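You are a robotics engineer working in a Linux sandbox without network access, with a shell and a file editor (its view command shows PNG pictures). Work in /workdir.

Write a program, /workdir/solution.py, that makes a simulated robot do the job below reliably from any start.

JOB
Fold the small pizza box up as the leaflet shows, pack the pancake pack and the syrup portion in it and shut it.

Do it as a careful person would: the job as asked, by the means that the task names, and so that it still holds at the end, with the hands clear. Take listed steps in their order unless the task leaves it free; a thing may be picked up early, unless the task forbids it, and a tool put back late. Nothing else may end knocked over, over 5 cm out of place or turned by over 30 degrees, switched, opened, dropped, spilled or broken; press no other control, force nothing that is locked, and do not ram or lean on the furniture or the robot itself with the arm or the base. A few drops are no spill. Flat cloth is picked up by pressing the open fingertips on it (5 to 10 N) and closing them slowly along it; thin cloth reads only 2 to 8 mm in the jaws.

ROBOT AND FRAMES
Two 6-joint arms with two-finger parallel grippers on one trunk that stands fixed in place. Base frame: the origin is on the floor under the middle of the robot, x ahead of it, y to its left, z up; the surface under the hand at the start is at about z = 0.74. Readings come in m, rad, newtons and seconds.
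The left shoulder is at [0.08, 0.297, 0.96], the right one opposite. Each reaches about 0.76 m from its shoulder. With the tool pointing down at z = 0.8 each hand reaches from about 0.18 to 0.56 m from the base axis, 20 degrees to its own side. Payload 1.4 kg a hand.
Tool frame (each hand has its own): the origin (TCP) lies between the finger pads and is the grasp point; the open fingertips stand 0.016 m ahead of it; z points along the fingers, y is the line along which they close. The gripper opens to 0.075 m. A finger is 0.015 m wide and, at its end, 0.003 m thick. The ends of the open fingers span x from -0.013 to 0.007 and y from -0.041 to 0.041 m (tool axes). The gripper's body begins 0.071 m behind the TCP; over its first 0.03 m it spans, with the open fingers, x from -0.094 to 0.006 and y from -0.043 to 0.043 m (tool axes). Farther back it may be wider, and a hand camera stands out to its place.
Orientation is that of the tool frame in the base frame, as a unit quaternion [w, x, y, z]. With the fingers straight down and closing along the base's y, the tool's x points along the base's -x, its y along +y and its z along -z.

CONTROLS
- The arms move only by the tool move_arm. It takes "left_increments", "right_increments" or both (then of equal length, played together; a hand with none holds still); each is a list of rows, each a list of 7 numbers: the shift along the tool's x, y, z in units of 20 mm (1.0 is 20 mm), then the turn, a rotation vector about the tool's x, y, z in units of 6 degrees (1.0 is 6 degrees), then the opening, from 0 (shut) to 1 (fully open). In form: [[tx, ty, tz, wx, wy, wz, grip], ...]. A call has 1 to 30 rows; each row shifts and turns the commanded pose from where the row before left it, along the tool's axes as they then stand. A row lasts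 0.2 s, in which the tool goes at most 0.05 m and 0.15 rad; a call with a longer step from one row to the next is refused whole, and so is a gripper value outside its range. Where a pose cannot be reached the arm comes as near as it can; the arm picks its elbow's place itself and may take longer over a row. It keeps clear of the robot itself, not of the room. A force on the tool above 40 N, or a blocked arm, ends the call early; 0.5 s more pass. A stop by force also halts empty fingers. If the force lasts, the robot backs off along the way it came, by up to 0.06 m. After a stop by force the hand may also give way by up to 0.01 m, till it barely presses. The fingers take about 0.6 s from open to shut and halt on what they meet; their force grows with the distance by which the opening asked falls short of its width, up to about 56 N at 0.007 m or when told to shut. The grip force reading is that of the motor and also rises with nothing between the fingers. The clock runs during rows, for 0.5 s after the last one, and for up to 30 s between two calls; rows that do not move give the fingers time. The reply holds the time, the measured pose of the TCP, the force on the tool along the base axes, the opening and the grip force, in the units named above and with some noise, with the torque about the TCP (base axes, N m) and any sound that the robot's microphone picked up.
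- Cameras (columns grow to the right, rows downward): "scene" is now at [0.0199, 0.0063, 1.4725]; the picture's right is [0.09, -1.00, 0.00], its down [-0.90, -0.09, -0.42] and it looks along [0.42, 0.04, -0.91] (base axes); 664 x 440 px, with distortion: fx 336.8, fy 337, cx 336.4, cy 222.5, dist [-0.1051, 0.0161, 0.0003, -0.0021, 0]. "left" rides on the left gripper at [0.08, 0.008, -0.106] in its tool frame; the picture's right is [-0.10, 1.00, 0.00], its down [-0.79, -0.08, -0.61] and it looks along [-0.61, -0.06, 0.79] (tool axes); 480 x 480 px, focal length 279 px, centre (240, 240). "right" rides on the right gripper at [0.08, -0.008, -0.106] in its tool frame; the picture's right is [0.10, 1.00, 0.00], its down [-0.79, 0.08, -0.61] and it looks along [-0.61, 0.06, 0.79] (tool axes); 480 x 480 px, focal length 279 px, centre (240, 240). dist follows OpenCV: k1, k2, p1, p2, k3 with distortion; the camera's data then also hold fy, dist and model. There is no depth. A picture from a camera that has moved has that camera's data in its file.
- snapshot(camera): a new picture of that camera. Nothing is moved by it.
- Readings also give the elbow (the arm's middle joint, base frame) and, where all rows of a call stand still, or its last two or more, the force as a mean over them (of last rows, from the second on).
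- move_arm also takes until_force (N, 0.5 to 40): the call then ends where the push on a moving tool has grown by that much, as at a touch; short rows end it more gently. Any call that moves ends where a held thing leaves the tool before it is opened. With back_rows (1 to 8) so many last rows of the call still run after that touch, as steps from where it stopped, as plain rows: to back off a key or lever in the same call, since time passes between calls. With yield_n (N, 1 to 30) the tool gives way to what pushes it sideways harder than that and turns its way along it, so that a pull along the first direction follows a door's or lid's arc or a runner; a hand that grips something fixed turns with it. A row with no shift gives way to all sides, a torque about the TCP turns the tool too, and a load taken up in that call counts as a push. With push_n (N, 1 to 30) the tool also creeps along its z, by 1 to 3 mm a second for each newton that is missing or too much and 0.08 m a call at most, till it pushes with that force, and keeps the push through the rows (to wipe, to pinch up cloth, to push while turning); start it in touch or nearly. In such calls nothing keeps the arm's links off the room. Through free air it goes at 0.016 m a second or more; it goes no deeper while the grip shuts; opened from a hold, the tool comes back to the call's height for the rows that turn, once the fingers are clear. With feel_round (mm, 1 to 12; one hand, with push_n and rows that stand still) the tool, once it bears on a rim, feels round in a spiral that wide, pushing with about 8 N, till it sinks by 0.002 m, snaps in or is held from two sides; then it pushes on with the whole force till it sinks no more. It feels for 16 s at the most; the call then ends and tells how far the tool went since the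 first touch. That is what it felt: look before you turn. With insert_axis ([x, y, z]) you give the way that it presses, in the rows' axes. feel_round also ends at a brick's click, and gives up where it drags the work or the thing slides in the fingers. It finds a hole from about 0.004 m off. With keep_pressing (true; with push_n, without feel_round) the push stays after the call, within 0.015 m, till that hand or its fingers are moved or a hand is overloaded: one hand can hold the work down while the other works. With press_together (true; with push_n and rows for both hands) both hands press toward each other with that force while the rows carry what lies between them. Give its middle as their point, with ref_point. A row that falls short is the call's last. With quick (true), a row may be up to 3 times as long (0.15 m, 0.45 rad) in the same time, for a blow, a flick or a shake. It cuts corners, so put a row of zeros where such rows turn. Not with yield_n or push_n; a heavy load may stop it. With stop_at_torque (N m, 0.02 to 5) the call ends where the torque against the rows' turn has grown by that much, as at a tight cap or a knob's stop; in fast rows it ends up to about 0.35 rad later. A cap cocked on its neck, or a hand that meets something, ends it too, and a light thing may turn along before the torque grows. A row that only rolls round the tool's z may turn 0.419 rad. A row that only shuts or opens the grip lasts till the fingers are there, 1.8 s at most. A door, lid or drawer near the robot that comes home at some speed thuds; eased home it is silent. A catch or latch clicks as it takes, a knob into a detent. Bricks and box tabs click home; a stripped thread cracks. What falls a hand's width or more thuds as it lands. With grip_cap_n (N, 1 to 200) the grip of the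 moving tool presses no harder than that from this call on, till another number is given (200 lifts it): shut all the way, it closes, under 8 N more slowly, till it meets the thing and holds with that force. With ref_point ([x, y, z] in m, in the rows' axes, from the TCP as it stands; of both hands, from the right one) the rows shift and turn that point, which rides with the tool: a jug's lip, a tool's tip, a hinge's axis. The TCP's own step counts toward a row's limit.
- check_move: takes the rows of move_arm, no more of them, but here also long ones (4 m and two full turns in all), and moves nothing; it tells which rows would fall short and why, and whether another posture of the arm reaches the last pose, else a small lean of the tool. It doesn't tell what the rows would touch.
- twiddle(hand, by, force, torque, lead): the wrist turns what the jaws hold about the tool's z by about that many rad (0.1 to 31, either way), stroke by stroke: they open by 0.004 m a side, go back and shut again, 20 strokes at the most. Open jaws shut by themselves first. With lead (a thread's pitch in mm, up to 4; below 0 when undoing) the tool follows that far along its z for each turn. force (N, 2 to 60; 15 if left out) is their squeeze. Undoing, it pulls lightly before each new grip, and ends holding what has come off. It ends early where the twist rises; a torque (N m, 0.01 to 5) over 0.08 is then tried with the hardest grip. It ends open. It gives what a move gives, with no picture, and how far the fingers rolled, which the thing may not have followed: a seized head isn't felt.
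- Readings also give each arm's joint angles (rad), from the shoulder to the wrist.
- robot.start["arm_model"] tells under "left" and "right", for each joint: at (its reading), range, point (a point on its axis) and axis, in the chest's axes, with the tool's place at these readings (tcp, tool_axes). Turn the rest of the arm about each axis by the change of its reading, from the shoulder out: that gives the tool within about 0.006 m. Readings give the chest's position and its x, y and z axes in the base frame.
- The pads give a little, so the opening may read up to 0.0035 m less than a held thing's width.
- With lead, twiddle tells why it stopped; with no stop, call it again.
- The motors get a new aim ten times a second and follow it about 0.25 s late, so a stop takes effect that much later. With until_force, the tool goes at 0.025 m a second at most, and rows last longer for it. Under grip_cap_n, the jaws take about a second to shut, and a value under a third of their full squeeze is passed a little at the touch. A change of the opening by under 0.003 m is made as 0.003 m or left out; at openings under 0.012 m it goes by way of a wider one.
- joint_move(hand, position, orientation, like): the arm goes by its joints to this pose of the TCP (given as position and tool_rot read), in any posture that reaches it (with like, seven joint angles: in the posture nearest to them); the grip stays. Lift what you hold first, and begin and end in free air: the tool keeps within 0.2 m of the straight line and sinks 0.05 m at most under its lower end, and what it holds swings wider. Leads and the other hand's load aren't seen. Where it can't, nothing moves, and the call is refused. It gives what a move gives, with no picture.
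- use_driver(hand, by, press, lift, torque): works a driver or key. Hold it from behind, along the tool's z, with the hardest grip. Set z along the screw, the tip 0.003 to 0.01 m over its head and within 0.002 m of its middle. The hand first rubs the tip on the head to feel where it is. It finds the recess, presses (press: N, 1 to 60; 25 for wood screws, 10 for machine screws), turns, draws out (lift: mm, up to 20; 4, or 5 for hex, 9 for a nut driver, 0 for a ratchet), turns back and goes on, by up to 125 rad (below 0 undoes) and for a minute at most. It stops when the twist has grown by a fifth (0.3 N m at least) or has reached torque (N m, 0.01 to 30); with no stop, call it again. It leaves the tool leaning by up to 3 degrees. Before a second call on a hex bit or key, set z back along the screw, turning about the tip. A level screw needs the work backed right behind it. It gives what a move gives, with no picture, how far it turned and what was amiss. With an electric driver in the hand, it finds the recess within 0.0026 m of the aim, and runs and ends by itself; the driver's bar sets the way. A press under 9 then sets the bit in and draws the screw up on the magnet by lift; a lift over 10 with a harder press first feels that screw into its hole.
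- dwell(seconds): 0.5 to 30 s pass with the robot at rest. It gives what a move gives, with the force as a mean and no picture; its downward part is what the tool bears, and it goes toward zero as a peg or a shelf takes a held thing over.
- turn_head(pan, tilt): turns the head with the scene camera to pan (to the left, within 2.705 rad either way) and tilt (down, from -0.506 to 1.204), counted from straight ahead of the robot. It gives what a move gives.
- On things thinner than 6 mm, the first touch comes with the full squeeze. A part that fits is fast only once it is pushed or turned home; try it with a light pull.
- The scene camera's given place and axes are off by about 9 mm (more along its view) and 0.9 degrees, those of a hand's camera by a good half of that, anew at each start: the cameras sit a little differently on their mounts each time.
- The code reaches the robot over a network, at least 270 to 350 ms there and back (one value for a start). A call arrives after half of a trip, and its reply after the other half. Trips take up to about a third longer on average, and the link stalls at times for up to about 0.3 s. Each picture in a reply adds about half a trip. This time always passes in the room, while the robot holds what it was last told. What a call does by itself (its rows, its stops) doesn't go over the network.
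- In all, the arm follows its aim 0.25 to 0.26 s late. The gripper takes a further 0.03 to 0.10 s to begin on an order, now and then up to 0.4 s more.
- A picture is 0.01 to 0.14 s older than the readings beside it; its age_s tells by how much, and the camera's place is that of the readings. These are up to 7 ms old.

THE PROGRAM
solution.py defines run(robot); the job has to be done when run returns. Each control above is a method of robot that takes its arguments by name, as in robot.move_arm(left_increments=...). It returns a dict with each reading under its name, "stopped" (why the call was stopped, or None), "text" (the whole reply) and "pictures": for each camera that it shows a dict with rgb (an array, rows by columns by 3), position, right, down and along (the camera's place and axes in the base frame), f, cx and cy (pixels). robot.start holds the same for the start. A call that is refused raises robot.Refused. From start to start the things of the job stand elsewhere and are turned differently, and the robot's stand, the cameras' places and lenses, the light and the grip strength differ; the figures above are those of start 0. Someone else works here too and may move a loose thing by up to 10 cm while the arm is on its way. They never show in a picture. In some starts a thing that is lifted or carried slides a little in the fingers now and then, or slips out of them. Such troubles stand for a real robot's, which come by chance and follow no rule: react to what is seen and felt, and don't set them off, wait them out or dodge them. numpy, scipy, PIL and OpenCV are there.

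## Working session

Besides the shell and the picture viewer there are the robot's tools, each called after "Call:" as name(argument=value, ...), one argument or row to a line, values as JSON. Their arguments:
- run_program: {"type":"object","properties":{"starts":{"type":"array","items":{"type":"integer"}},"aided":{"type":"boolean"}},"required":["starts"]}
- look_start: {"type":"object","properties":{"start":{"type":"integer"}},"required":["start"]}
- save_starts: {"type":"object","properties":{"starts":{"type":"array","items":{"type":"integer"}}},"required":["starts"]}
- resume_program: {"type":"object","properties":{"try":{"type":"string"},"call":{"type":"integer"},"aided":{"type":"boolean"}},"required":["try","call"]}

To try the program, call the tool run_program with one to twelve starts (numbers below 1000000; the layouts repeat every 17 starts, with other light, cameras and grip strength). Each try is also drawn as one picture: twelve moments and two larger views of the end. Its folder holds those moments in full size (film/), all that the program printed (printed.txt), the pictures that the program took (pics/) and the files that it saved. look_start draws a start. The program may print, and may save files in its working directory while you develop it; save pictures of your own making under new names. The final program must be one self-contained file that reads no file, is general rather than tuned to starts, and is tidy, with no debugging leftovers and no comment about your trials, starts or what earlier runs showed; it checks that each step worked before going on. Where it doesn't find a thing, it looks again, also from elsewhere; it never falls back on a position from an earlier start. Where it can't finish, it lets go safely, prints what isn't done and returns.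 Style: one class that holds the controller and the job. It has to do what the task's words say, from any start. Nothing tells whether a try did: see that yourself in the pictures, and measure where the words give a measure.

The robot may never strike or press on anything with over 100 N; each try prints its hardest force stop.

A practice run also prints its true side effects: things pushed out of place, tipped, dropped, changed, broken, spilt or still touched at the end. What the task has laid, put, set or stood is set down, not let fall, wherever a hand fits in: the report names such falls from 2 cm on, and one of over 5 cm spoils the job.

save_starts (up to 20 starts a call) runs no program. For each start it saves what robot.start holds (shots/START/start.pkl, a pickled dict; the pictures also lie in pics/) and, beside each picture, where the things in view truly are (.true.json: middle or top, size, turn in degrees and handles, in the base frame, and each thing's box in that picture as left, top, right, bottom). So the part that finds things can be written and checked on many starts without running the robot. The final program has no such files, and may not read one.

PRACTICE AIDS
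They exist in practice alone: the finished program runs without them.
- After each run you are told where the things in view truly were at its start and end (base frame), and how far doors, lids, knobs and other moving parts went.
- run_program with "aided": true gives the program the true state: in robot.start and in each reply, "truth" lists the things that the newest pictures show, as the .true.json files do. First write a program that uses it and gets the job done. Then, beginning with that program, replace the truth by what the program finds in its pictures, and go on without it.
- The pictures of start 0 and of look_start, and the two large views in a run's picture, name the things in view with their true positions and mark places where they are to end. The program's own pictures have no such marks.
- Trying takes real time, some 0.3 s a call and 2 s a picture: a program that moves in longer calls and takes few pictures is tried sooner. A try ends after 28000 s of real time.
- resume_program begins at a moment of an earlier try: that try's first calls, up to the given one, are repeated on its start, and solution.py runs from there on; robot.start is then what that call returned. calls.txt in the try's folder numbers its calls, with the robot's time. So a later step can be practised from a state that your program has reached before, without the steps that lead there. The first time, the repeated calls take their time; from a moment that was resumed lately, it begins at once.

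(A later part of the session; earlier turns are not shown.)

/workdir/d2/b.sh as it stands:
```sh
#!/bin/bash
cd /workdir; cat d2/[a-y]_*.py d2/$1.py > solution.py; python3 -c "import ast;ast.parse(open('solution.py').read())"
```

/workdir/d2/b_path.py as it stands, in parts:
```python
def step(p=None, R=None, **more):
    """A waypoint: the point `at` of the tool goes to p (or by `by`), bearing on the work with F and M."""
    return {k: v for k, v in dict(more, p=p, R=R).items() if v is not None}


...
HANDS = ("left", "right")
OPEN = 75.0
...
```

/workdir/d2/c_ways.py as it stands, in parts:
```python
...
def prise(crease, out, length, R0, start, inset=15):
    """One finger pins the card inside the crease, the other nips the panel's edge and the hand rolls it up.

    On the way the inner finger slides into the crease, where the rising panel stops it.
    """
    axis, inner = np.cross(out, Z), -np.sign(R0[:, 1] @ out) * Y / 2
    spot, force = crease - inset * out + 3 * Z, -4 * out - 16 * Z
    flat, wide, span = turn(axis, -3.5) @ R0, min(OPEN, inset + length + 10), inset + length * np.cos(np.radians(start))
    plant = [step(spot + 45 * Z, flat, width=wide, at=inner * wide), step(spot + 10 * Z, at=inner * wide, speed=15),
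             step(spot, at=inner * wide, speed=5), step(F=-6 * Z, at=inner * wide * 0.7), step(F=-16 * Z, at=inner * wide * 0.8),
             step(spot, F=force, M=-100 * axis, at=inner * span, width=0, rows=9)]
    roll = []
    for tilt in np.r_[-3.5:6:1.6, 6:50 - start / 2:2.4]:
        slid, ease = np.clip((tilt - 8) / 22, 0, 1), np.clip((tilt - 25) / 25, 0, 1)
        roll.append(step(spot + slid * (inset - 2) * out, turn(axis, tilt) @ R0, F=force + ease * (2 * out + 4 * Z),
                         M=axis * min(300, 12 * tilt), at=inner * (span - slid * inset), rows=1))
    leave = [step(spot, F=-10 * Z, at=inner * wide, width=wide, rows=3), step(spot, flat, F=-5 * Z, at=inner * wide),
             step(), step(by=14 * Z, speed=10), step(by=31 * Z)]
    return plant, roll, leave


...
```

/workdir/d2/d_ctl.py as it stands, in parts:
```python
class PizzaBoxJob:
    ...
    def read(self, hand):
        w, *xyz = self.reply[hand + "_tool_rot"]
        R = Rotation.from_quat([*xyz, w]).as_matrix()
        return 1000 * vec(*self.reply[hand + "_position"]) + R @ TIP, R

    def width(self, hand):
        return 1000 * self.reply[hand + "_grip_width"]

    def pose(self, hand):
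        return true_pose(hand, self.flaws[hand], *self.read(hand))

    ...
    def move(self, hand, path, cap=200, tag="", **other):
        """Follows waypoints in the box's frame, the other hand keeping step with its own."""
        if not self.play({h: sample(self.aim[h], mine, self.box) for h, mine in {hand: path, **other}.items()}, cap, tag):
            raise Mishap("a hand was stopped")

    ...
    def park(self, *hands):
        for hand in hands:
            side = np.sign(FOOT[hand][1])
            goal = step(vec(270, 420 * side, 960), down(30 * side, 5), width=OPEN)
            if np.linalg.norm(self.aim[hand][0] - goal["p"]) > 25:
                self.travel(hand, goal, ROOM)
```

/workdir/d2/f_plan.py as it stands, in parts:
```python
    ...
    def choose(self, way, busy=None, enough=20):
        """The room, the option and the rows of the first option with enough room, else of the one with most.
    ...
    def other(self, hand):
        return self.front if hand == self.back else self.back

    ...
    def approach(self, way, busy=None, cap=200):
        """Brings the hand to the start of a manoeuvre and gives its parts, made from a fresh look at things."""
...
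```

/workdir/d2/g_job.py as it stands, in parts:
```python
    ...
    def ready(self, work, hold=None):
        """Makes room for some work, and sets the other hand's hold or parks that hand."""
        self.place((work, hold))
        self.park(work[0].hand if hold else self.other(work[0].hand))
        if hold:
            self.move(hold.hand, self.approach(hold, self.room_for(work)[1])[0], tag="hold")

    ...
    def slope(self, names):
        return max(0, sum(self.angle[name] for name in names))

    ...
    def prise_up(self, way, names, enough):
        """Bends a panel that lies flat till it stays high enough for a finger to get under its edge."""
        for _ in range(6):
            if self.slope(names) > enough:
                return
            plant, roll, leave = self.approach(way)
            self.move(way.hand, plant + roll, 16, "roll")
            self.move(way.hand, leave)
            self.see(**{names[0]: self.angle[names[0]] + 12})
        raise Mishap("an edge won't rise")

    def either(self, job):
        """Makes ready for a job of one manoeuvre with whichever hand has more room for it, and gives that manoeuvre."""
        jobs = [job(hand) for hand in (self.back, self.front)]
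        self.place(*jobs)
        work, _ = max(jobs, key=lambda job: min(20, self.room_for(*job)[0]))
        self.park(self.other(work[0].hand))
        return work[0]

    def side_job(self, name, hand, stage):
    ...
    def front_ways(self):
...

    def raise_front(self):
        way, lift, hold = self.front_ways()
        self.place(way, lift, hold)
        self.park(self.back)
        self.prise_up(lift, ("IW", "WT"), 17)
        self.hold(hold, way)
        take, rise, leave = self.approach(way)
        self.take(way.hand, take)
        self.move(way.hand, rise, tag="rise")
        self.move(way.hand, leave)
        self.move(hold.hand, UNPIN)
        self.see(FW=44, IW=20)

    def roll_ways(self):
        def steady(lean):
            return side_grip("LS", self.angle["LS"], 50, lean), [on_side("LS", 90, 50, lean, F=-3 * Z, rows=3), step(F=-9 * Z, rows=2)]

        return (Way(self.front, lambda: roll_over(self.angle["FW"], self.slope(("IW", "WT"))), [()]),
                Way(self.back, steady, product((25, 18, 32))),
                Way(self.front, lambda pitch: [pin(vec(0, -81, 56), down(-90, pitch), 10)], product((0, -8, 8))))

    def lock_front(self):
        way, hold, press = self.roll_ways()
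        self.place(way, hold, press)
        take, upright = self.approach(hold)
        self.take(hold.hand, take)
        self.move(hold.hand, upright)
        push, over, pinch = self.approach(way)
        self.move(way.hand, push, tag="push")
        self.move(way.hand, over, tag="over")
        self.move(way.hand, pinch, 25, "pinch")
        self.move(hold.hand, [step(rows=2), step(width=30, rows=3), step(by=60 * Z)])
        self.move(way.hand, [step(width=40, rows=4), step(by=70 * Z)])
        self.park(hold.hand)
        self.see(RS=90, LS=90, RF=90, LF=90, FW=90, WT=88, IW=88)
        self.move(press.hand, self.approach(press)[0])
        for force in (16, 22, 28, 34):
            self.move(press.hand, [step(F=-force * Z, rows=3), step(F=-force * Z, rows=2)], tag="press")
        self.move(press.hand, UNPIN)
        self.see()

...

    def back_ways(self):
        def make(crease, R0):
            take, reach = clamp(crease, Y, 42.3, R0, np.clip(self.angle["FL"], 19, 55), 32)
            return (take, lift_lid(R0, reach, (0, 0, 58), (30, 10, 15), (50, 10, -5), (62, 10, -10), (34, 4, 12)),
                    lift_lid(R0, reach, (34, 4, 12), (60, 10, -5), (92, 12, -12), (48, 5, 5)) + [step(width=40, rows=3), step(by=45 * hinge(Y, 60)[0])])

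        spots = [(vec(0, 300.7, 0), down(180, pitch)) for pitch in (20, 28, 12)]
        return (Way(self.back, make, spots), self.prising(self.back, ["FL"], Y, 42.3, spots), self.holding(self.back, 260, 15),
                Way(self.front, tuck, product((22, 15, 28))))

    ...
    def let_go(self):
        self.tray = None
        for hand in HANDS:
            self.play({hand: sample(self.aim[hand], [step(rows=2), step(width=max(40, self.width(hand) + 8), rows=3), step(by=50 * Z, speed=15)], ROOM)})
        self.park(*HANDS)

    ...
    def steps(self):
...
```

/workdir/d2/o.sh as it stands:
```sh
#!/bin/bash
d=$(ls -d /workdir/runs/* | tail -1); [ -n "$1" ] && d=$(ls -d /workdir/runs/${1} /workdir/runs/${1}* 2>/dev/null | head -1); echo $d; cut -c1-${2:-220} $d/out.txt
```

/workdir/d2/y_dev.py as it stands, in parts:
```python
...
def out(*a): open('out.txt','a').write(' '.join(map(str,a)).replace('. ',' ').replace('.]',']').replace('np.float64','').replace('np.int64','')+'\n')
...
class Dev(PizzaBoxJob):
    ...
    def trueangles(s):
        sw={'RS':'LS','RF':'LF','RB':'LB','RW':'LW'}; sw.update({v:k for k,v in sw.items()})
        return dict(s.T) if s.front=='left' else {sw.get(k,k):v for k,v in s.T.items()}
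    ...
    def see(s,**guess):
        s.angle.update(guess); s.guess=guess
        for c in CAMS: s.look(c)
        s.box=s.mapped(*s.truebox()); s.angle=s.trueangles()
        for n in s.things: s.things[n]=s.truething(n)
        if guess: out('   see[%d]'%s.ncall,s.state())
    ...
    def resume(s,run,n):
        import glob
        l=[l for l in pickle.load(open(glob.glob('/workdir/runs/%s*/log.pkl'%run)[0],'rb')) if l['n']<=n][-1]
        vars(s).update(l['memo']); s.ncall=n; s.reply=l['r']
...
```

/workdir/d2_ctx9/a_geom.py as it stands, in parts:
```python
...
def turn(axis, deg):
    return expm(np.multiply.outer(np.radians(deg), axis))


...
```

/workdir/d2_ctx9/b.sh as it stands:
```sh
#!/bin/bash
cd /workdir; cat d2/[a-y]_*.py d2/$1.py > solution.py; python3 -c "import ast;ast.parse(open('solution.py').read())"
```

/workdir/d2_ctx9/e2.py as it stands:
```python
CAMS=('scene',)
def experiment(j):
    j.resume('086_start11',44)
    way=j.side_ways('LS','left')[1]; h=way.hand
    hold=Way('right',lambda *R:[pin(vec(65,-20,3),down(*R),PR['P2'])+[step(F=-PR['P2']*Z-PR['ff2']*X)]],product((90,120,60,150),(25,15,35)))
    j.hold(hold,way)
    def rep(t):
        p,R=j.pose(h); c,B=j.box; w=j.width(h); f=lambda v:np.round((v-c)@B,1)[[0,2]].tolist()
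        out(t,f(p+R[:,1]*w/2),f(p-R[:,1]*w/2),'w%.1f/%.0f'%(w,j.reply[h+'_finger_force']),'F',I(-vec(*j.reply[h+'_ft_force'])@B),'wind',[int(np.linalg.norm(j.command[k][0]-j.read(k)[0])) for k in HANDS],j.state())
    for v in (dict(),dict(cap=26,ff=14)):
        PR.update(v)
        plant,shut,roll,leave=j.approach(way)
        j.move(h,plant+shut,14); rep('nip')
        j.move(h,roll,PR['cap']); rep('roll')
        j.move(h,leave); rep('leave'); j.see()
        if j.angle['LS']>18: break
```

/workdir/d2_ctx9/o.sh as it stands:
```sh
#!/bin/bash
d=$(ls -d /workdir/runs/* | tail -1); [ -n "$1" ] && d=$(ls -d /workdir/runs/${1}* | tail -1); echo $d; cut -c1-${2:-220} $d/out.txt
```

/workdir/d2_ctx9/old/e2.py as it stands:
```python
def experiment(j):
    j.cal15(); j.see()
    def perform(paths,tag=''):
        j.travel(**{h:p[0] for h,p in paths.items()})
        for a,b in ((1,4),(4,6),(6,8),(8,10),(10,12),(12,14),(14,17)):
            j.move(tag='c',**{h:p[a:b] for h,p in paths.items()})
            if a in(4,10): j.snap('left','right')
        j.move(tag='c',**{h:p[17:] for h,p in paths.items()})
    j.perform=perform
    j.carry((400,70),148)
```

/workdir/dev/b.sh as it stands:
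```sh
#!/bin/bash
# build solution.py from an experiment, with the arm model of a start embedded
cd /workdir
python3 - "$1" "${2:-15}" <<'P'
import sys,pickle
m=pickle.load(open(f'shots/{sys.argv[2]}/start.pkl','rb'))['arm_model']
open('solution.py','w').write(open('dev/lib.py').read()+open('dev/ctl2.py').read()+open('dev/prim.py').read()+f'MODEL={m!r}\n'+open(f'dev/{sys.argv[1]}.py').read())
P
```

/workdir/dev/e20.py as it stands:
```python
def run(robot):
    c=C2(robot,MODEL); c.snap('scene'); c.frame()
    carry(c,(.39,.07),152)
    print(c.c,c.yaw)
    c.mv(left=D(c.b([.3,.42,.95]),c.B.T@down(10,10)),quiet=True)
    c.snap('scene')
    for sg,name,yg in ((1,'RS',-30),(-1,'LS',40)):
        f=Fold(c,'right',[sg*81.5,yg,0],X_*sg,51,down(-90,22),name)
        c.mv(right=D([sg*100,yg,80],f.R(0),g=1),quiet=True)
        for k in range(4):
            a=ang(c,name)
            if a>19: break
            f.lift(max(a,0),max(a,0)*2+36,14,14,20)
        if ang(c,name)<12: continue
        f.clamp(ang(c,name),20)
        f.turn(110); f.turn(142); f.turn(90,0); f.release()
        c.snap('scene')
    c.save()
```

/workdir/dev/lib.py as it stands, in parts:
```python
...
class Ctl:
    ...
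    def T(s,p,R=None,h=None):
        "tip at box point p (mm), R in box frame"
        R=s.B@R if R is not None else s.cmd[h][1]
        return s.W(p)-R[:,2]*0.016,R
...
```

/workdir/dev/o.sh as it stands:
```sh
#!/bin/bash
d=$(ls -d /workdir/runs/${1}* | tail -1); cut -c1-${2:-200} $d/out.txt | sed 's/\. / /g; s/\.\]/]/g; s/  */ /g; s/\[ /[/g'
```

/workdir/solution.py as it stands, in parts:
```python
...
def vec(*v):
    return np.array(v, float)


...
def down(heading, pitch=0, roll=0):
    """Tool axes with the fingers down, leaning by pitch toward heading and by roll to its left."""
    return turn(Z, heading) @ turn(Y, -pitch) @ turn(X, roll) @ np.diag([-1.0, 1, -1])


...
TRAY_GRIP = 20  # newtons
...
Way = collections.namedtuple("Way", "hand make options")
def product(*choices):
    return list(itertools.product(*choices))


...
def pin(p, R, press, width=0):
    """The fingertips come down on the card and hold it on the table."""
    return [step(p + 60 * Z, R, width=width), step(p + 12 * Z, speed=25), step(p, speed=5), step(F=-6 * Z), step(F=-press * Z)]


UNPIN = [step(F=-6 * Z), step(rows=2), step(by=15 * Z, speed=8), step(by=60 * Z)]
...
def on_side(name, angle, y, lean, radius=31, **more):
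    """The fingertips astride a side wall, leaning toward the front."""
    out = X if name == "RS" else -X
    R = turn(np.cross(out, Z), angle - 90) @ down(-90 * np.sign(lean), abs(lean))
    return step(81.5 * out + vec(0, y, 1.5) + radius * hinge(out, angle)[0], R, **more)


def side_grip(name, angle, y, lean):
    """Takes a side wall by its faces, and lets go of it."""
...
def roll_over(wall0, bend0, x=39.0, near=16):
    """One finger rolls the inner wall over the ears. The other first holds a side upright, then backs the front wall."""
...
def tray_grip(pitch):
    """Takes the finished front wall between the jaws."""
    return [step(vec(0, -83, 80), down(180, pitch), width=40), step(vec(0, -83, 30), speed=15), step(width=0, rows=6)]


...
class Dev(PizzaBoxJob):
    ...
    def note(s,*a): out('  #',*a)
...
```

```bash
cd /workdir; cat d2/q.sh; for s in 11 2; do cut -c1-150 runs/093_start$s/out.txt | grep -Ev "^(take|hold|twist|drag)" | head -70; done
```

```text
#!/bin/bash
/workdir/d2/o.sh $1 $2 | grep -v "tight {'arms'" | sed -E 's/ (WT9.|WT8[5-9]|IW9.|IW8[5-9]|FW9.|FW89|RF90|LF90|RF89|LF89|RS89|LS89|RS90|LS90)//g'
gauge [-2 4 0] chi2 0.5 18
  # == folding the first side up 43
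roll[49] l[82 -56 -1] e[-14 6 -23] F[-1 0 -7] r[-1 -4 0] | box[360 -11] y13   
   see[53] box[361 -10] y14 
roll[56] l[82 -58 0] e[-14 4 -23] F[0 2 -6] r[0 -4 0] | box[359 -11] y13   
   see[60] box[362 -10] y14 
roll[63] l[84 -52 0] e[-12 10 -23] F[-1 -1 -7] r[-2 -3 0] | box[359 -11] y13   
   see[67] box[361 -11] y13 
roll[70] l[82 -57 0] e[-14 5 -23] F[0 0 -6] r[-1 -4 0] | box[359 -11] y12   
   see[74] box[360 -11] y12 
roll[77] l[84 -58 0] e[-13 4 -22] F[-2 -1 -7] r[0 -4 0] | box[357 -12] y12   
   see[81] box[359 -11] y12 
roll[84] l[83 -58 0] e[-13 4 -22] F[-1 0 -6] r[0 -4 0] | box[356 -12] y11   
   see[88] box[358 -11] y11 
  # MISHAP an edge won't rise
  # place 12 -> 20 cost 0 [1 0 0]
slide[101] l[1 32 3] e[1 2 0] F[-2 -2 -4] w60/0 | box[371 -11] y12   
roll[111] l[82 -60 0] e[-15 2 -22] F[-1 0 -7] r[0 -4 0] | box[368 -13] y11   
   see[115] box[368 -12] y11 
roll[118] l[81 -60 0] e[-16 2 -22] F[0 -1 -7] r[0 -5 0] | box[364 -14] y10   
   see[122] box[366 -14] y10 
roll[125] l[82 -59 0] e[-14 3 -23] F[-1 0 -6] r[0 -4 0] | box[364 -14] y10   
   see[129] box[366 -14] y10 
roll[132] l[82 -57 -1] e[-14 5 -23] F[-1 1 -8] r[-1 -4 0] | box[363 -15] y9   
   see[136] box[366 -14] y9 
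roll[139] l[83 -56 -1] e[-13 6 -23] F[-1 -2 -7] r[-1 -4 0] | box[363 -14] y9   
   see[143] box[366 -14] y9 
roll[146] l[85 -56 0] e[-11 6 -23] F[-1 -1 -7] r[-2 -3 0] | box[362 -15] y8   
   see[150] box[366 -13] y9 
  # MISHAP an edge won't rise
roll[163] l[83 -58 -1] e[-13 4 -23] F[-2 0 -6] r[-1 -4 0] | box[364 -14] y8   
   see[167] box[368 -13] y9 
roll[170] l[81 -63 0] e[-15 -1 -22] F[-2 -1 -7] r[1 -4 0] | box[365 -14] y8   
   see[174] box[367 -13] y8 
roll[177] l[80 -63 0] e[-16 -1 -22] F[1 1 -7] r[0 -4 0] | box[363 -14] y7   
   see[181] box[365 -14] y7 
roll[184] l[84 -56 -1] e[-12 6 -23] F[-1 -1 -8] r[-1 -4 0] | box[361 -15] y6   
   see[188] box[364 -15] y7 
roll[191] l[83 -57 -1] e[-13 5 -23] F[-1 -1 -8] r[-1 -4 0] | box[363 -14] y6   
   see[195] box[365 -14] y6 
roll[198] l[85 -62 -1] e[-11 0 -23] F[-1 0 -6] r[0 -3 0] | box[359 -14] y5   
   see[202] box[362 -14] y6 
  # MISHAP an edge won't rise
  # place 9 -> 20 cost 1 [ 2 -1  0]
slide[215] l[1 28 2] e[1 -2 -1] F[-2 -2 -5] w60/0 | box[392 -32] y6   
roll[225] l[94 -4 18] e[-2 -4 -4] F[-2 1 -11] w46/11 | box[391 -33] y6 RS52  
   see[229] box[393 -33] y6 RS22
fold[232] l[53 -5 23] e[-5 -5 0] F[1 2 -8] w2/54 | box[393 -33] y7 RS138 RF-3 RB-3  
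   see[236] box[390 -35] y6 RS72
  # == folding the second side up 236
  # place 12 -> 20 cost 1 [1 1 2]
slide[239] l[91 5 30] e[0 -5 -1] F[0 1 -4] w2/54 | box[409 -11] y22 RS72  
   see[243] box[409 -11] y22 RS72
roll[249] l[-84 47 1] e[12 12 -22] F[2 2 -8] r[-4 3 0] | box[413 -9] y22 LS3 RS72  
   see[253] box[407 -13] y22 LS3 RS72
roll[259] l[-96 -2 18] e[1 -2 -4] F[2 0 -12] w45/11 | box[409 -12] y23 LS53 RS72  
   see[263] box[406 -13] y22 LS23 RS72
fold[266] l[-56 -2 23] e[1 -2 0] F[-2 0 -8] w2/54 | box[410 -13] y23 LS138 RS71 LF-4 LB-4  
   see[270] box[410 -14] y22 LS72 RS71
  # == folding the front ears in 270
  # place -180 -> 20 cost 2 [-1 -1 -3]
slide[276] l[89 4 31] e[-2 -6 0] F[0 1 -5] w2/54 | box[393 -38] y-1 LS72 RS70  
   see[280] box[393 -38] y-1 LS72 RS70
   see[296] box[393 -38] y-1 LS72 RS72 RF68
   see[307] box[393 -38] y-1 LS72 RS72 LF68 RF68
  # == folding the back ears in 308
  # place -1 -> 20 cost 1 [ 0 -1  2]
slide[315] l[90 4 28] e[-1 -6 -3] F[0 -1 -3] w2/54 | box[394 -63] y15 LS72 RS72 LF68 RF68  
   see[319] box[394 -62] y15 LS72 RS72 LF68 RF68
   see[335] box[393 -62] y15 LS72 RS72 LF68 RF68 RB41
gauge [2 -2 0] chi2 0.5 17
  # == folding the first side up 41
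  # place -26 -> 20 cost 2 [-4  0  0]
slide[47] l[-1 -29 4] e[-1 1 1] F[3 0 -5] w60/0 | box[448 113] y-165   
roll[57] l[85 -1 10] e[-11 -1 -13] F[-2 2 -10] w14/0 r[0 3 0] | box[445 112] y-165 RS12  
   see[61] box[450 111] y-166 RS12
roll[64] l[98 -2 20] e[0 -2 0] F[-2 1 -13] w46/12 | box[446 110] y-165 RS58  
   see[68] box[450 110] y-166 RS26
  # place 5 -> 20 cost 0 [0 0 1]
slide[76] r[82 6 34] e[-9 -4 5] F[-1 1 -4] w2/57 | box[459 118] y-159 RS67  
   see[80] box[471 121] y-160 RS36
fold[87] l[56 -57 27] e[-4 5 6] F[2 0 -9] w3/20 | box[471 117] y-159 RS137 RF-2 RB-3  
   see[91] box[466 117] y-159 RS72
  # == folding the second side up 91
  # place 9 -> 20 cost 1 [-2 -1  1]
slide[98] r[88 7 33] e[-4 -3 2] F[1 1 -3] w2/57 | box[427 96] y-151 RS71  
   see[102] box[426 96] y-151 RS71
roll[109] l[-84 -1 6] e[12 -1 -16] F[2 -2 -7] w11/0 r[0 -3 -2] | box[426 96] y-151 RS71 LS10  
   see[113] box[421 91] y-150 RS71 LS10
roll[116] l[-96 -1 18] e[2 -1 -3] F[2 0 -12] w46/12 | box[422 92] y-151 RS71 LS58  
   see[120] box[419 91] y-150 RS71 LS26
fold[123] l[-55 1 20] e[5 1 -1] F[-1 -2 -7] w2/57 | box[417 89] y-151 RS71 LS138 LF-3 LB-3  
   see[127] box[419 91] y-151 RS71 LS72
  # == folding the front ears in 127
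   see[143] box[419 91] y-151 RS72 LS72 RF41
   see[154] box[419 91] y-151 RS72 LS72 RF41 LF68
   see[164] box[419 91] y-151 RS72 LS72 RF68 LF68
  # == folding the back ears in 165
  # place -436 -> 13 cost 4 [-3 -1 -5]
slide[172] r[88 9 33] e[-3 -1 2] F[0 2 -4] w2/57 | box[361 63] y169 RS71 LS72 RF68 LF68  
   see[176] box[361 63] y169 RS72 LS72 RF68 LF68
travel[183] r[90 136 67] e[-9 4 3] F[0 -2 0] w36/0 r[0 0 -3] | box[361 63] y169 RS72 LS72 RF68 LF68 [('right hand out of reach, ', "row 16 (row 16: th
   see[195] box[361 63] y169 RS72 LS72 RF68 LF68 RB41
   see[206] box[361 63] y169 RS72 LS72 RF68 LF68 RB41 LB63
   see[216] box[360 63] y169 RS72 LS72 RF68 LF68 RB68 LB63
   see[226] box[360 63] y169 RS72 LS72 RF68 LF68 RB68 LB69
END robot 510 s, real 357 s, cpu 35 s, calls 227
```

```bash
cd /workdir; cat d2/e2.py; cat d2/lg.py; cut -c1-150 runs/093_start{3,15}/out.txt | grep -Ev "^(take|hold|twist|drag|   see)" | head -70
```

```text
CAMS=('scene',)
def experiment(j):
    j.resume(*RES); j.show=j.audit=lambda *a:0
    ways=[('RS',X,[j.edge_job(h)[0][0] for h in HANDS]),('IW',-Y,[j.front_ways()[1]]),('FL',Y,[j.back_ways()[1]]),('LS',-X,[j.prising(h,['LS'],-X,51,j.side_spots(-X,h,(0,35,-35,62))) for h in HANDS])]
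    for name,o,ws in ways:
        way=max(ws,key=lambda w:j.choose(w)[0]); h=way.hand
        if j.choose(way)[0]<-10: out(name,'no room'); continue
        j.park(j.other(h))
        def rep():
            p,R=j.pose(h); c,B=j.box; w=j.width(h); t=sorted([(p+s*R[:,1]*w/2-c)@B for s in (1,-1)],key=lambda v:v@o)
            return '[in%.0f t%.0f w%.0f/%.0f a%.0f]'%(t[0]@o,np.degrees(np.arctan2(t[1][2]-t[0][2],(t[1]-t[0])@o)),w,j.reply[h+'_finger_force'],j.trueangles()[name]+j.T['WT']*(name=='IW'))
        for cap in CAPS:
            try:
                plant,shut,roll,leave=j.approach(way); x0=j.box[0].copy(); j.move(h,plant+shut,cap); t='%s %s cap%d '%(name,h[0],cap)+rep()
                for i in range(0,len(roll),6): j.move(h,roll[i:i+6],cap); t+=rep()
                j.move(h,leave)
            except Mishap as e: j.let_go(); t+=str(e)
            j.see(); out(t,'crept %.0f rest %.0f'%(np.linalg.norm(j.box[0]-x0),j.angle[name]))
            if j.angle[name]>15: break
RES=('089_start2',52); CAPS=(16,16,20)
# lg.py run n0 n1 : per-call readings in the box frame
import sys
exec(open('/workdir/d2/zoff.py').read())
np.set_printoptions(precision=1); L=pickle.load(open(glob.glob('/workdir/runs/%s*/log.pkl'%sys.argv[1])[-1],'rb')); a,b=int(sys.argv[2]),int(sys.argv[3]); j=offline(15); prev={}
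for l in L:
    if 'tag' not in l: continue
    vars(j).update(l['memo']); j.reply=r=l['r']; c,B=j.box; o='%s[%d]'%(l['tag'],l['n'])
    for h in HANDS:
        moved=h not in prev or np.abs(prev[h]-j.command[h][0]).max()>1e-6; prev[h]=j.command[h][0]
        if not moved and len(sys.argv)<5: continue
        p,R=j.pose(h); w=j.width(h)
        o+=' %s%s tips%s%s e%s F%s w%.1f/%.0f r%s'%(h[0],I((p-c)@B),np.round((p+R[:,1]*w/2-c)@B,1),np.round((p-R[:,1]*w/2-c)@B,1),I((p-j.aim[h][0])@B),I(-vec(*r[h+'_ft_force'])@B),w,r[h+'_finger_force'],I(np.degrees(logm(R@j.aim[h][1].T))@B))
    if a<=l['n']<=b: print(o,j.state()[:60])
gauge [0 -4 0] chi2 0.5 16
  # == folding the first side up 39
roll[45] l[85 -3 3] e[-11 -3 -19] F[3 -2 -8] r[-1 3 0] | box[493 43] y-149 RS6  
roll[52] l[97 1 21] e[0 1 -1] F[-3 0 -12] w46/14 | box[491 42] y-149 RS56  
fold[59] l[55 3 25] e[-3 3 2] F[1 -1 -7] w2/52 | box[493 42] y-149 RS137 RF-3 RB-3  
  # == folding the second side up 63
roll[69] l[-93 -61 20] e[3 1 -2] F[3 -2 -11] w44/11 | box[491 38] y-149 RS72 LS52  
fold[76] l[-54 -59 26] e[3 3 2] F[-3 1 -9] w2/52 | box[490 35] y-150 RS72 LS138 LF-4 LB-4  
  # == folding the front ears in 80
  # place 12 -> 20 cost 0 [-1  0  0]
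slide[87] r[89 12 32] e[-3 2 1] F[1 -2 -3] w2/52 | box[476 33] y-149 RS71 LS72  
  # == folding the back ears in 128
  # place -484 -> 13 cost 5 [-1  2 -9]
slide[135] r[91 12 31] e[0 2 0] F[-1 -2 -2] w2/52 | box[453 83] y140 RS72 LS73 RF68 LF68  
  tight {'r reach': -1}
  # route 6 18
  tight {'r reach': -1}
END robot 419 s, real 290 s, cpu 23 s, calls 187
gauge [7 -2 0] chi2 0.8 19
  # == folding the first side up 44
  # place 9 -> 20 cost 1 [2 0 0]
slide[50] r[-3 27 2] e[-3 -3 -1] F[-3 0 -4] w60/0 | box[393 81] y-178   
roll[61] l[85 -2 3] e[-11 -2 -19] F[-2 0 -7] r[1 3 -1] | box[386 82] y-177 RS4  
roll[68] l[97 -2 20] e[0 -2 -1] F[-2 1 -12] w46/12 | box[387 82] y-177 RS54  
fold[75] l[52 5 25] e[-5 5 1] F[2 0 -8] w2/58 | box[390 76] y-177 RS137 RF-3 RB-3  
  # == folding the second side up 79
  # place 8 -> 20 cost 1 [-1 -1  2]
slide[86] r[87 7 33] e[-4 -3 2] F[1 2 -5] w2/58 | box[364 58] y-160 RS71  
roll[98] l[-80 -12 2] e[16 -12 -20] F[0 0 -9] r[-4 -4 -1] | box[363 58] y-160 RS71 LS3  
roll[105] l[-95 0 20] e[2 0 -2] F[3 0 -12] w46/10 | box[359 55] y-159 RS71 LS53  
fold[112] l[-53 5 27] e[5 5 4] F[-1 -1 -9] w2/58 | box[357 48] y-158 RS71 LS138 LF-4 LB-4  
  # == folding the front ears in 116
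  # place -19 -> 20 cost 1 [3 0 0]
slide[124] r[89 10 31] e[-3 0 1] F[-2 0 -1] w2/58 | box[419 51] y-157 RS69 LS72  
  # == folding the back ears in 165
  # place -361 -> 20 cost 3 [-1 -2 -6]
slide[172] r[91 7 32] e[0 -3 1] F[0 2 -4] w2/58 | box[398 1] y156 RS72 LS72 RF68 LF68  
END robot 479 s, real 334 s, cpu 36 s, calls 214
```

```bash
cd /workdir; cat > d2/e2.py <<'E'
CAMS=('scene',)
def prise(crease, out, length, R0, start, inset=15):
    axis, inner = np.cross(out, Z), -np.sign(R0[:, 1] @ out) * Y / 2
    M,ramp,P=V
    spot, force = crease - inset * out + 3 * Z, -4 * out - P * Z
    flat, wide, span = turn(axis, -3.5) @ R0, min(OPEN, inset + length + 10), inset + length * np.cos(np.radians(start))
    plant = [step(spot + 45 * Z, flat, width=wide, at=inner * wide), step(spot + 10 * Z, at=inner * wide, speed=15),
             step(spot, at=inner * wide, speed=5), step(F=-6 * Z, at=inner * wide * 0.7), step(F=-P * Z, at=inner * wide, M=-M*axis),
             step(spot, F=force, M=-M * axis, at=inner * span, width=0, rows=9)]
    roll = []
    for tilt in np.r_[-3.5:6:1.6, 6:50 - start / 2:2.4]:
        slid, ease = np.clip((tilt - 8) / 22, 0, 1), np.clip((tilt - 25) / 25, 0, 1)
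        roll.append(step(spot + slid * (inset - 2) * out, turn(axis, tilt) @ R0, F=force + ease * (2 * out + 4 * Z),
                         M=axis * min(300, 12 * tilt), at=inner * (span - slid * inset), rows=1))
    leave = [step(spot, F=-10 * Z, at=inner * wide, width=wide, rows=3), step(spot, flat, F=-5 * Z, at=inner * wide),
             step(), step(by=14 * Z, speed=10), step(by=31 * Z)]
    return plant, roll, leave
def experiment(j):
    global V
    V=(100,0,16)
    j.resume('093_start11',43); j.show=j.audit=lambda *a:0
    name,o='RS',X
    way=j.either(lambda hand: j.side_job(name,hand,'lift')); h=way.hand
    def rep():
        p,R=j.pose(h); c,B=j.box; w=j.width(h); t=sorted([(p+s*R[:,1]*w/2-c)@B for s in (1,-1)],key=lambda v:v@o)
        return '[in%.0f,%.0f z%.1f t%.1f w%.0f/%.0f a%.0f]'%(t[0]@o,t[0][1],t[0][2],np.degrees(np.arctan2(t[1][2]-t[0][2],(t[1]-t[0])@o)),w,j.reply[h+'_finger_force'],j.trueangles()[name])
    for V,cap in (((100,0,16),16),((300,0,16),16),((300,0,18),12),((450,0,20),16)):
        plant,roll,leave=j.approach(way); j.move(h,plant[:-1],cap); t='%s %s '%(V,h[0])+rep(); j.move(h,plant[-1:],cap); t+=rep()
        for i in range(0,12,4): j.move(h,roll[i:i+4],cap); t+=rep()
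        j.move(h,roll[12:],cap); t+=rep()
        j.move(h,leave); j.see(); out(t,'rest %.0f'%j.angle[name])
        if j.angle[name]>15: break
E
d2/b.sh e2
```

```text
(no output)
```

Call:
resume_program(
  try="093_start11",
  call=43,
  aided=true,
)

```text
start 11: the program ran to its end; ended at 204 s after 42 calls; force stops 0; side effects: none; picture: runs/094_start11/film.png
truly, at the start (base frame, m): small pizza box middle [0.362, -0.01, 0.741], turned 14.0 degrees; pancake pack middle [0.491, 0.346, 0.751], turned 150.0 degrees; small pizza box inside top [0.361, -0.008, 0.743], turned 14.0 degrees; syrup portion middle [0.427, -0.378, 0.749], turned 17.0 degrees; small pizza box inner wall middle [0.404, -0.174, 0.741], turned to -0.0 degrees (shut 90.0, open 0.0); small pizza box lid middle [0.307, 0.202, 0.741], turned to 0.0 degrees (shut 90.0, open 0.0); small pizza box wall top middle [0.397, -0.147, 0.741], turned to -0.0 degrees (shut 90.0, open 0.0); small pizza box right lid wing middle [0.4, 0.23, 0.741], turned to 0.0 degrees (shut 90.0, open 0.0); small pizza box left front ear middle [0.286, -0.145, 0.741], turned to -0.0 degrees (shut 90.0, open 0.0); small pizza box front wall middle [0.39, -0.119, 0.741], turned to -0.0 degrees (shut 90.0, open 0.0); small pizza box back wall middle [0.334, 0.099, 0.741], turned to -0.0 degrees (shut 90.0, open 0.0); small pizza box right back ear middle [0.438, 0.125, 0.741], turned to 0.0 degrees (shut 90.0, open 0.0); small pizza box left lid wing middle [0.213, 0.182, 0.741], turned to 0.0 degrees (shut 90.0, open 0.0); small pizza box lid flap middle [0.282, 0.302, 0.741], turned to 0.0 degrees (shut 90.0, open 0.0); small pizza box left back ear middle [0.23, 0.072, 0.741], turned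 to 0.0 degrees (shut 90.0, open 0.0); small pizza box right front ear middle [0.493, -0.092, 0.741], turned to -0.0 degrees (shut 90.0, open 0.0)
truly, at the end (base frame, m): small pizza box middle [0.355, -0.011, 0.741], turned 12.0 degrees; pancake pack middle [0.491, 0.346, 0.751], turned 150.0 degrees; small pizza box inside top [0.355, -0.009, 0.743], turned 12.0 degrees; syrup portion middle [0.427, -0.378, 0.749], turned 17.0 degrees; small pizza box lid flap middle [0.288, 0.303, 0.741], turned to -0.0 degrees (shut 90.0, open 0.0); small pizza box lid middle [0.309, 0.203, 0.741], turned to -0.0 degrees (shut 90.0, open 0.0); small pizza box right lid wing middle [0.403, 0.227, 0.741], turned to -0.0 degrees (shut 90.0, open 0.0); small pizza box inner wall middle [0.39, -0.177, 0.742], turned to -0.0 degrees (shut 90.0, open 0.0); small pizza box wall top middle [0.384, -0.149, 0.742], turned to -0.0 degrees (shut 90.0, open 0.0); small pizza box front wall middle [0.378, -0.121, 0.742], turned to 0.0 degrees (shut 90.0, open 0.0); small pizza box back wall middle [0.331, 0.099, 0.741], turned to 0.0 degrees (shut 90.0, open 0.0); small pizza box right back ear middle [0.436, 0.121, 0.742], turned to 0.1 degrees (shut 90.0, open 0.0); small pizza box left back ear middle [0.229, 0.076, 0.751], turned to 0.0 degrees (shut 90.0, open 0.0)
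truly, parts that move: small pizza box inner wall turns from 90 (shut) to 0 (open) degrees: -0 at the start, -0 to -0 on the way, -0 at the end; small pizza box lid turns from 90 (shut) to 0 (open) degrees: 0 at the start, -0.1 to 0 on the way, -0 at the end; small pizza box wall top turns from 90 (shut) to 0 (open) degrees: -0 at the start, -0 to -0 on the way, -0 at the end; small pizza box right lid wing turns from 90 (shut) to 0 (open) degrees: 0 at the start, 0 to 0 on the way, -0 at the end; small pizza box left front ear turns from 90 (shut) to 0 (open) degrees: -0 at the start, -0 to -0 on the way, 0 at the end; small pizza box front wall turns from 90 (shut) to 0 (open) degrees: -0 at the start, -0 to 0.1 on the way, 0 at the end; small pizza box back wall turns from 90 (shut) to 0 (open) degrees: -0 at the start, -0 to 0.1 on the way, 0 at the end; small pizza box right back ear turns from 90 (shut) to 0 (open) degrees: 0 at the start, 0 to 0.1 on the way, 0.1 at the end
```

```bash
cd /workdir; d2/o.sh "" 400
```

```text
/workdir/runs/094_start11
(100, 0, 16) l [in69,-57 z-0.5 t-1.6 w75/0 a0][in78,-57 z-0.6 t-2.5 w54/10 a0][in81,-57 z-0.2 t2.3 w49/12 a5][in81,-57 z-0.1 t8.9 w49/10 a12][in82,-58 z-0.0 t15.8 w13/0 a0][in83,-57 z-0.2 t0.0 w0/17 a0] rest 0
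(300, 0, 16) l [in71,-57 z-0.0 t-1.9 w74/0 a0][in79,-57 z0.1 t-2.7 w53/9 a0][in81,-57 z-0.5 t2.0 w51/10 a5][in83,-57 z0.1 t9.0 w47/13 a12][in84,-55 z-0.1 t16.2 w16/0 a0][in86,-55 z-0.6 t0.0 w0/42 a0] rest 0
(300, 0, 18) l [in69,-56 z-0.6 t-1.7 w75/0 a0][in76,-56 z-0.0 t-2.6 w57/10 a0][in77,-56 z-0.7 t1.4 w55/10 a4][in77,-56 z-0.5 t8.4 w55/7 a12][in78,-57 z0.0 t16.9 w36/0 a0][in82,-58 z-0.4 t0.0 w0/16 a0] rest 0
(450, 0, 20) l [in70,-58 z-1.3 t-1.9 w75/0 a0][in77,-57 z-1.5 t-2.5 w56/10 a0][in78,-57 z-1.8 t1.8 w55/10 a5][in79,-57 z-1.6 t8.7 w53/10 a13][in82,-58 z-1.1 t18.1 w48/11 a22][in80,-60 z-1.7 t48.2 w46/11 a51] rest 21
END robot 187 s, real 62 s, cpu 5 s, calls 80
```

```bash
cd /workdir; python3 - <<'E'
import re
s=open('d2/c_ways.py').read()
s=s.replace("def prise(crease, out, length, R0, start, inset=15):","def prise(crease, out, length, R0, start, inset=19):")
s=s.replace("crease - inset * out + 3 * Z, -4 * out - 16 * Z","crease - inset * out + 3 * Z, -5 * out - 20 * Z")
s=s.replace("""step(F=-16 * Z, at=inner * wide * 0.8),
             step(spot, F=force, M=-100 * axis, at=inner * span, width=0, rows=9)]""","""step(F=-20 * Z, at=inner * wide * 0.8),
             step(spot, F=force, M=-250 * axis, at=inner * span, width=0, rows=6)]""")
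open('d2/c_ways.py','w').write(s)
E
cat > d2/e2.py <<'E'
CAMS=('scene',)
def experiment(j):
    j.resume(*RES); j.show=j.audit=lambda *a:0
    ways=[('RS',X,[j.side_job('RS',h,'lift')[0][0] for h in HANDS]),('IW',-Y,[j.front_ways()[1]]),('FL',Y,[j.back_ways()[1]]),('LS',-X,[j.side_job('LS',h,'lift')[0][0] for h in HANDS])]
    for name,o,ws in ways:
        way=max(ws,key=lambda w:j.choose(w)[0]); h=way.hand
        if j.choose(way)[0]<-10: out(name,'no room',j.choose(way)[0]); continue
        j.park(j.other(h))
        def rep():
            p,R=j.pose(h); c,B=j.box; w=j.width(h); t=sorted([(p+s*R[:,1]*w/2-c)@B for s in (1,-1)],key=lambda v:v@o)
            return '[in%.0f,%.0f t%.0f w%.0f/%.0f a%.0f]'%(t[0][0],t[0][1],np.degrees(np.arctan2(t[1][2]-t[0][2],(t[1]-t[0])@o)),w,j.reply[h+'_finger_force'],j.trueangles()[name]+j.T['WT']*(name=='IW'))
        for cap in (16,16):
            try:
                plant,roll,leave=j.approach(way); x0=j.box[0].copy(); j.move(h,plant+roll,cap); t='%s %s cap%d '%(name,h[0],cap)+rep()
                j.move(h,leave)
            except Mishap as e: j.let_go(); t=str(e)
            j.see(); out(t,'crept %.0f rest %.0f'%(np.linalg.norm(j.box[0]-x0),j.angle[name]))
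            if j.angle[name]>15: break
E
cp d2/e2.py d2/e2base.txt; echo "RES=('093_start11',43)" >> d2/e2.py; d2/b.sh e2
```

```text
(no output)
```

Call:
resume_program(
  try="093_start11",
  call=43,
  aided=true,
)

```text
start 11: the program ran to its end; ended at 181 s after 25 calls; force stops 0; side effects: none; picture: runs/095_start11/film.png
truly, at the start (base frame, m): small pizza box middle [0.362, -0.01, 0.741], turned 14.0 degrees; pancake pack middle [0.491, 0.346, 0.751], turned 150.0 degrees; small pizza box inside top [0.361, -0.008, 0.743], turned 14.0 degrees; syrup portion middle [0.427, -0.378, 0.749], turned 17.0 degrees; small pizza box inner wall middle [0.404, -0.174, 0.741], turned to -0.0 degrees (shut 90.0, open 0.0); small pizza box lid middle [0.307, 0.202, 0.741], turned to 0.0 degrees (shut 90.0, open 0.0); small pizza box wall top middle [0.397, -0.147, 0.741], turned to -0.0 degrees (shut 90.0, open 0.0); small pizza box right lid wing middle [0.4, 0.23, 0.741], turned to 0.0 degrees (shut 90.0, open 0.0); small pizza box left front ear middle [0.286, -0.145, 0.741], turned to -0.0 degrees (shut 90.0, open 0.0); small pizza box front wall middle [0.39, -0.119, 0.741], turned to -0.0 degrees (shut 90.0, open 0.0); small pizza box back wall middle [0.334, 0.099, 0.741], turned to -0.0 degrees (shut 90.0, open 0.0); small pizza box right back ear middle [0.438, 0.125, 0.741], turned to 0.0 degrees (shut 90.0, open 0.0); small pizza box left lid wing middle [0.213, 0.182, 0.741], turned to 0.0 degrees (shut 90.0, open 0.0); small pizza box lid flap middle [0.282, 0.302, 0.741], turned to 0.0 degrees (shut 90.0, open 0.0); small pizza box left back ear middle [0.23, 0.072, 0.741], turned to 0.0 degrees (shut 90.0, open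 0.0); small pizza box right front ear middle [0.493, -0.092, 0.741], turned to -0.0 degrees (shut 90.0, open 0.0)
truly, at the end (base frame, m): pancake pack middle [0.491, 0.346, 0.751], turned 150.0 degrees; syrup portion middle [0.427, -0.378, 0.749], turned 17.0 degrees; small pizza box lid flap middle [0.268, 0.304, 0.741], turned to 0.0 degrees (shut 90.0, open 0.0); small pizza box lid middle [0.296, 0.206, 0.742], turned to -0.0 degrees (shut 90.0, open 0.0); small pizza box right lid wing middle [0.388, 0.235, 0.742], turned to 0.0 degrees (shut 90.0, open 0.0)
truly, parts that move: small pizza box inner wall turns from 90 (shut) to 0 (open) degrees: -0 at the start, -0 to 46.8 on the way, 19 at the end; small pizza box lid turns from 90 (shut) to 0 (open) degrees: 0 at the start, -0.2 to 0 on the way, -0 at the end; small pizza box wall top turns from 90 (shut) to 0 (open) degrees: -0 at the start, -0 to 11.9 on the way, 0.2 at the end; small pizza box right lid wing turns from 90 (shut) to 0 (open) degrees: 0 at the start, 0 to 0 on the way, 0 at the end; small pizza box left front ear turns from 90 (shut) to 0 (open) degrees: -0 at the start, -0 to -0 on the way, 0 at the end; small pizza box front wall turns from 90 (shut) to 0 (open) degrees: -0 at the start, -0.2 to 0.1 on the way, 0.1 at the end; small pizza box back wall turns from 90 (shut) to 0 (open) degrees: -0 at the start, -0 to 0.2 on the way, 0 at the end; small pizza box right back ear turns from 90 (shut) to 0 (open) degrees: 0 at the start, 0 to 0.1 on the way, 0.1 at the end
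```

```bash
cd /workdir; d2/o.sh "" 400; cp d2/e2base.txt d2/e2.py; echo "RES=('093_start15',55)" >> d2/e2.py; d2/b.sh e2; python3 d2/lg.py 093_start15 48 62 | cut -c1-60
```

```text
/workdir/runs/095_start11
RS l cap16 [in78,-33 t48 w46/12 a50] crept 4 rest 21
IW r cap16 [in-1,-141 t49 w44/10 a52] crept 3 rest 19
FL no room -29.0
  # choose 1
LS l cap16 [in-78,65 t48 w46/12 a51] crept 10 rest 21
END robot 164 s, real 45 s, cpu 5 s, calls 63
drag[49] r[1 31 3] tips[23.7 11.9  2.8][-22.2  50.5   2.7] e
slide[50] r[-3 27 2] tips[19.5  7.8  2.2][-26.5  46.3   2.6]
[51] r[1 29 72] tips[24.2 10.2 71.9][-21.8  48.7  71.8] e[1 
travel[55] r[145 494 219] tips[125.  461.8 219.2][164.9 525.
travel[56] l[102 -1 46] tips[65.  -1.1 48.6][139.9  -0.4  44
roll[61] l[85 -2 3] tips[85.2 -1.8  3.1][85.2 -1.8  3.1] e[-
[62] l[103 -1 44] tips[65.8 -1.5 46.4][140.6  -1.4  42.1] e[
```

```bash
cd /workdir; python3 - <<'E'
s=open('d2/g_job.py').read()
a=s.index("    def raise_front(self):"); b=s.index("    def back_ways(self):")
s=s[:a]+'''    def raise_front(self):
        way, lift, hold = self.front_ways()
        if self.slope(("IW", "WT")) < 16:
            self.ready([lift, way])
            self.prise_up(lift, ("IW", "WT"), 16)
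        self.ready([way], hold)
        take, rise, leave = self.approach(way)
        self.take(way.hand, take)
        self.move(way.hand, rise, tag="rise")
        self.move(way.hand, leave)
        self.move(hold.hand, UNPIN)
        self.see(FW=44, IW=20)

    def roll_ways(self):
        def steady(lean):
            return [side_grip("LS", self.angle["LS"], 50, lean)[0] + [on_side("LS", 90, 50, lean, F=-3 * Z, rows=3), step(F=-9 * Z, rows=2)]]

        return (Way(self.front, lambda: roll_over(self.angle["FW"], self.slope(("IW", "WT"))), [()]),
                Way(self.back, steady, product((25, 18, 32))),
                Way(self.front, lambda pitch: [pin(vec(0, -81, 56), down(-90, pitch), 10)], product((0, -8, 8))))

    def lock_front(self):
        way, hold, press = self.roll_ways()
        self.ready([way, press], hold)
        push, over, pinch = self.approach(way)
        self.move(way.hand, push, tag="push")
        for s in over: self.move(way.hand, [s], tag="over")
        for s in pinch: self.move(way.hand, [s], 25, "pinch")
        self.move(hold.hand, [step(rows=2), step(width=30, rows=3), step(by=60 * Z)])
        self.move(way.hand, [step(width=40, rows=4), step(by=70 * Z)])
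        self.park(hold.hand)
        self.see(RS=90, LS=90, RF=90, LF=90, FW=90, WT=88, IW=88)
        self.move(press.hand, self.approach(press)[0])
        for force in (16, 22, 28, 34):
            self.move(press.hand, [step(F=-force * Z, rows=3), step(F=-force * Z, rows=2)], tag="press")
        self.move(press.hand, UNPIN)
        self.see()

    def grip_tray(self):
        """The front hand holds the tray from now on."""
        if self.tray is None:
            way = Way(self.front, lambda pitch: [tray_grip(pitch)], product((15, 25, 5)))
            option = self.choose(way)[1]
            self.take(self.front, self.approach(way._replace(options=[option]))[0], TRAY_GRIP)
            self.tray = option

    def free_tray(self):
        if self.tray is not None:
            self.tray = None
            self.move(self.front, [step(width=40, rows=3), step(by=60 * Z)])

'''+s[b:]
s=s.replace('''        for _ in range(6):
            if self.slope(names) > enough:
                return
            plant, roll, leave = self.approach(way)''','''        for k in range(4):
            if self.slope(names) > enough:
                return
            plant, roll, leave = self.approach(way._replace(options=way.options[2 * k:] + way.options[:2 * k]))''')
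open('d2/g_job.py','w').write(s)
E
cat > d2/e3.py <<'E'
CAMS=('scene',)
def experiment(j):
    j.resume(*RES)
    for s in j.steps()[4:6]:
        j.note("==",s[0]); s[2](*s[3:])
E
cat > d2/x.sh <<'E'
#!/bin/bash
# x.sh eN run call : build an experiment that resumes there
cd /workdir; cat d2/[a-y]_*.py d2/$1.py > solution.py; echo "RES=('$2',$3)" >> solution.py; python3 -c "import ast;ast.parse(open('solution.py').read())"
E
chmod +x d2/x.sh; d2/x.sh e3 093_start15 214
```

```text
(no output)
```

Call:
resume_program(
  try="093_start15",
  call=214,
  aided=true,
)

```text
start 15: the program ran to its end; ended at 635 s after 58 calls; force stops 0; side effects: none; picture: runs/096_start15/film.png
truly, at the start (base frame, m): small pizza box middle [0.366, 0.077, 0.741], turned -177.0 degrees; pancake pack middle [0.451, 0.386, 0.751], turned 76.0 degrees; small pizza box inside top [0.366, 0.075, 0.743], turned -177.0 degrees; syrup portion middle [0.339, -0.407, 0.749], turned 131.0 degrees; small pizza box lid flap middle [0.384, -0.244, 0.741], turned to 0.0 degrees (shut 90.0, open 0.0); small pizza box right lid wing middle [0.282, -0.151, 0.741], turned to 0.0 degrees (shut 90.0, open 0.0); small pizza box inner wall middle [0.356, 0.246, 0.741], turned to -0.0 degrees (shut 90.0, open 0.0); small pizza box wall top middle [0.358, 0.218, 0.741], turned to -0.0 degrees (shut 90.0, open 0.0); small pizza box lid middle [0.378, -0.142, 0.741], turned to 0.0 degrees (shut 90.0, open 0.0); small pizza box right front ear middle [0.252, 0.183, 0.741], turned to -0.0 degrees (shut 90.0, open 0.0); small pizza box front wall middle [0.359, 0.189, 0.741], turned to -0.0 degrees (shut 90.0, open 0.0); small pizza box left lid wing middle [0.475, -0.14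, 0.741], turned to 0.0 degrees (shut 90.0, open 0.0)
truly, at the end (base frame, m): small pizza box middle [0.409, 0.016, 0.742], turned 156.0 degrees; pancake pack middle [0.451, 0.386, 0.751], turned 76.0 degrees; syrup portion middle [0.339, -0.407, 0.749], turned 131.0 degrees; small pizza box lid flap middle [0.277, -0.277, 0.742], turned to 0.2 degrees (shut 90.0, open 0.0); small pizza box left lid wing middle [0.406, -0.226, 0.742], turned to 0.2 degrees (shut 90.0, open 0.0); small pizza box lid middle [0.319, -0.183, 0.741], turned to 0.0 degrees (shut 90.0, open 0.0); small pizza box right front ear middle [0.39, 0.122, 0.774], turned to 80.0 degrees (shut 90.0, open 0.0); small pizza box wall top middle [0.458, 0.125, 0.785], turned to 29.8 degrees (shut 90.0, open 0.0); small pizza box inner wall middle [0.449, 0.104, 0.799], turned to 73.1 degrees (shut 90.0, open 0.0); small pizza box left back ear middle [0.428, -0.099, 0.773], turned to 60.3 degrees (shut 90.0, open 0.0); small pizza box front wall middle [0.451, 0.11, 0.762], turned to 51.8 degrees (shut 90.0, open 0.0); small pizza box right side middle [0.328, 0.053, 0.766], turned to 73.3 degrees (shut 90.0, open 0.0)
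truly, parts that move: small pizza box lid flap turns from 90 (shut) to 0 (open) degrees: 0 at the start, 0 to 0.2 on the way, 0.2 at the end; small pizza box right lid wing turns from 90 (shut) to 0 (open) degrees: 0 at the start, 0 to 0.2 on the way, 0.2 at the end; small pizza box inner wall turns from 90 (shut) to 0 (open) degrees: -0 at the start, -0 to 126.1 on the way, 73.1 at the end; small pizza box wall top turns from 90 (shut) to 0 (open) degrees: -0 at the start, -0.2 to 58.5 on the way, 29.8 at the end; small pizza box lid turns from 90 (shut) to 0 (open) degrees: 0 at the start, -0.2 to 3 on the way, 0 at the end; small pizza box right front ear turns from 90 (shut) to 0 (open) degrees: -0 at the start, -2.6 to 140.7 on the way, 80 at the end; small pizza box front wall turns from 90 (shut) to 0 (open) degrees: -0 at the start, -0.7 to 91.4 on the way, 51.8 at the end; small pizza box left lid wing turns from 90 (shut) to 0 (open) degrees: 0 at the start, 0 to 0.3 on the way, 0.2 at the end
```

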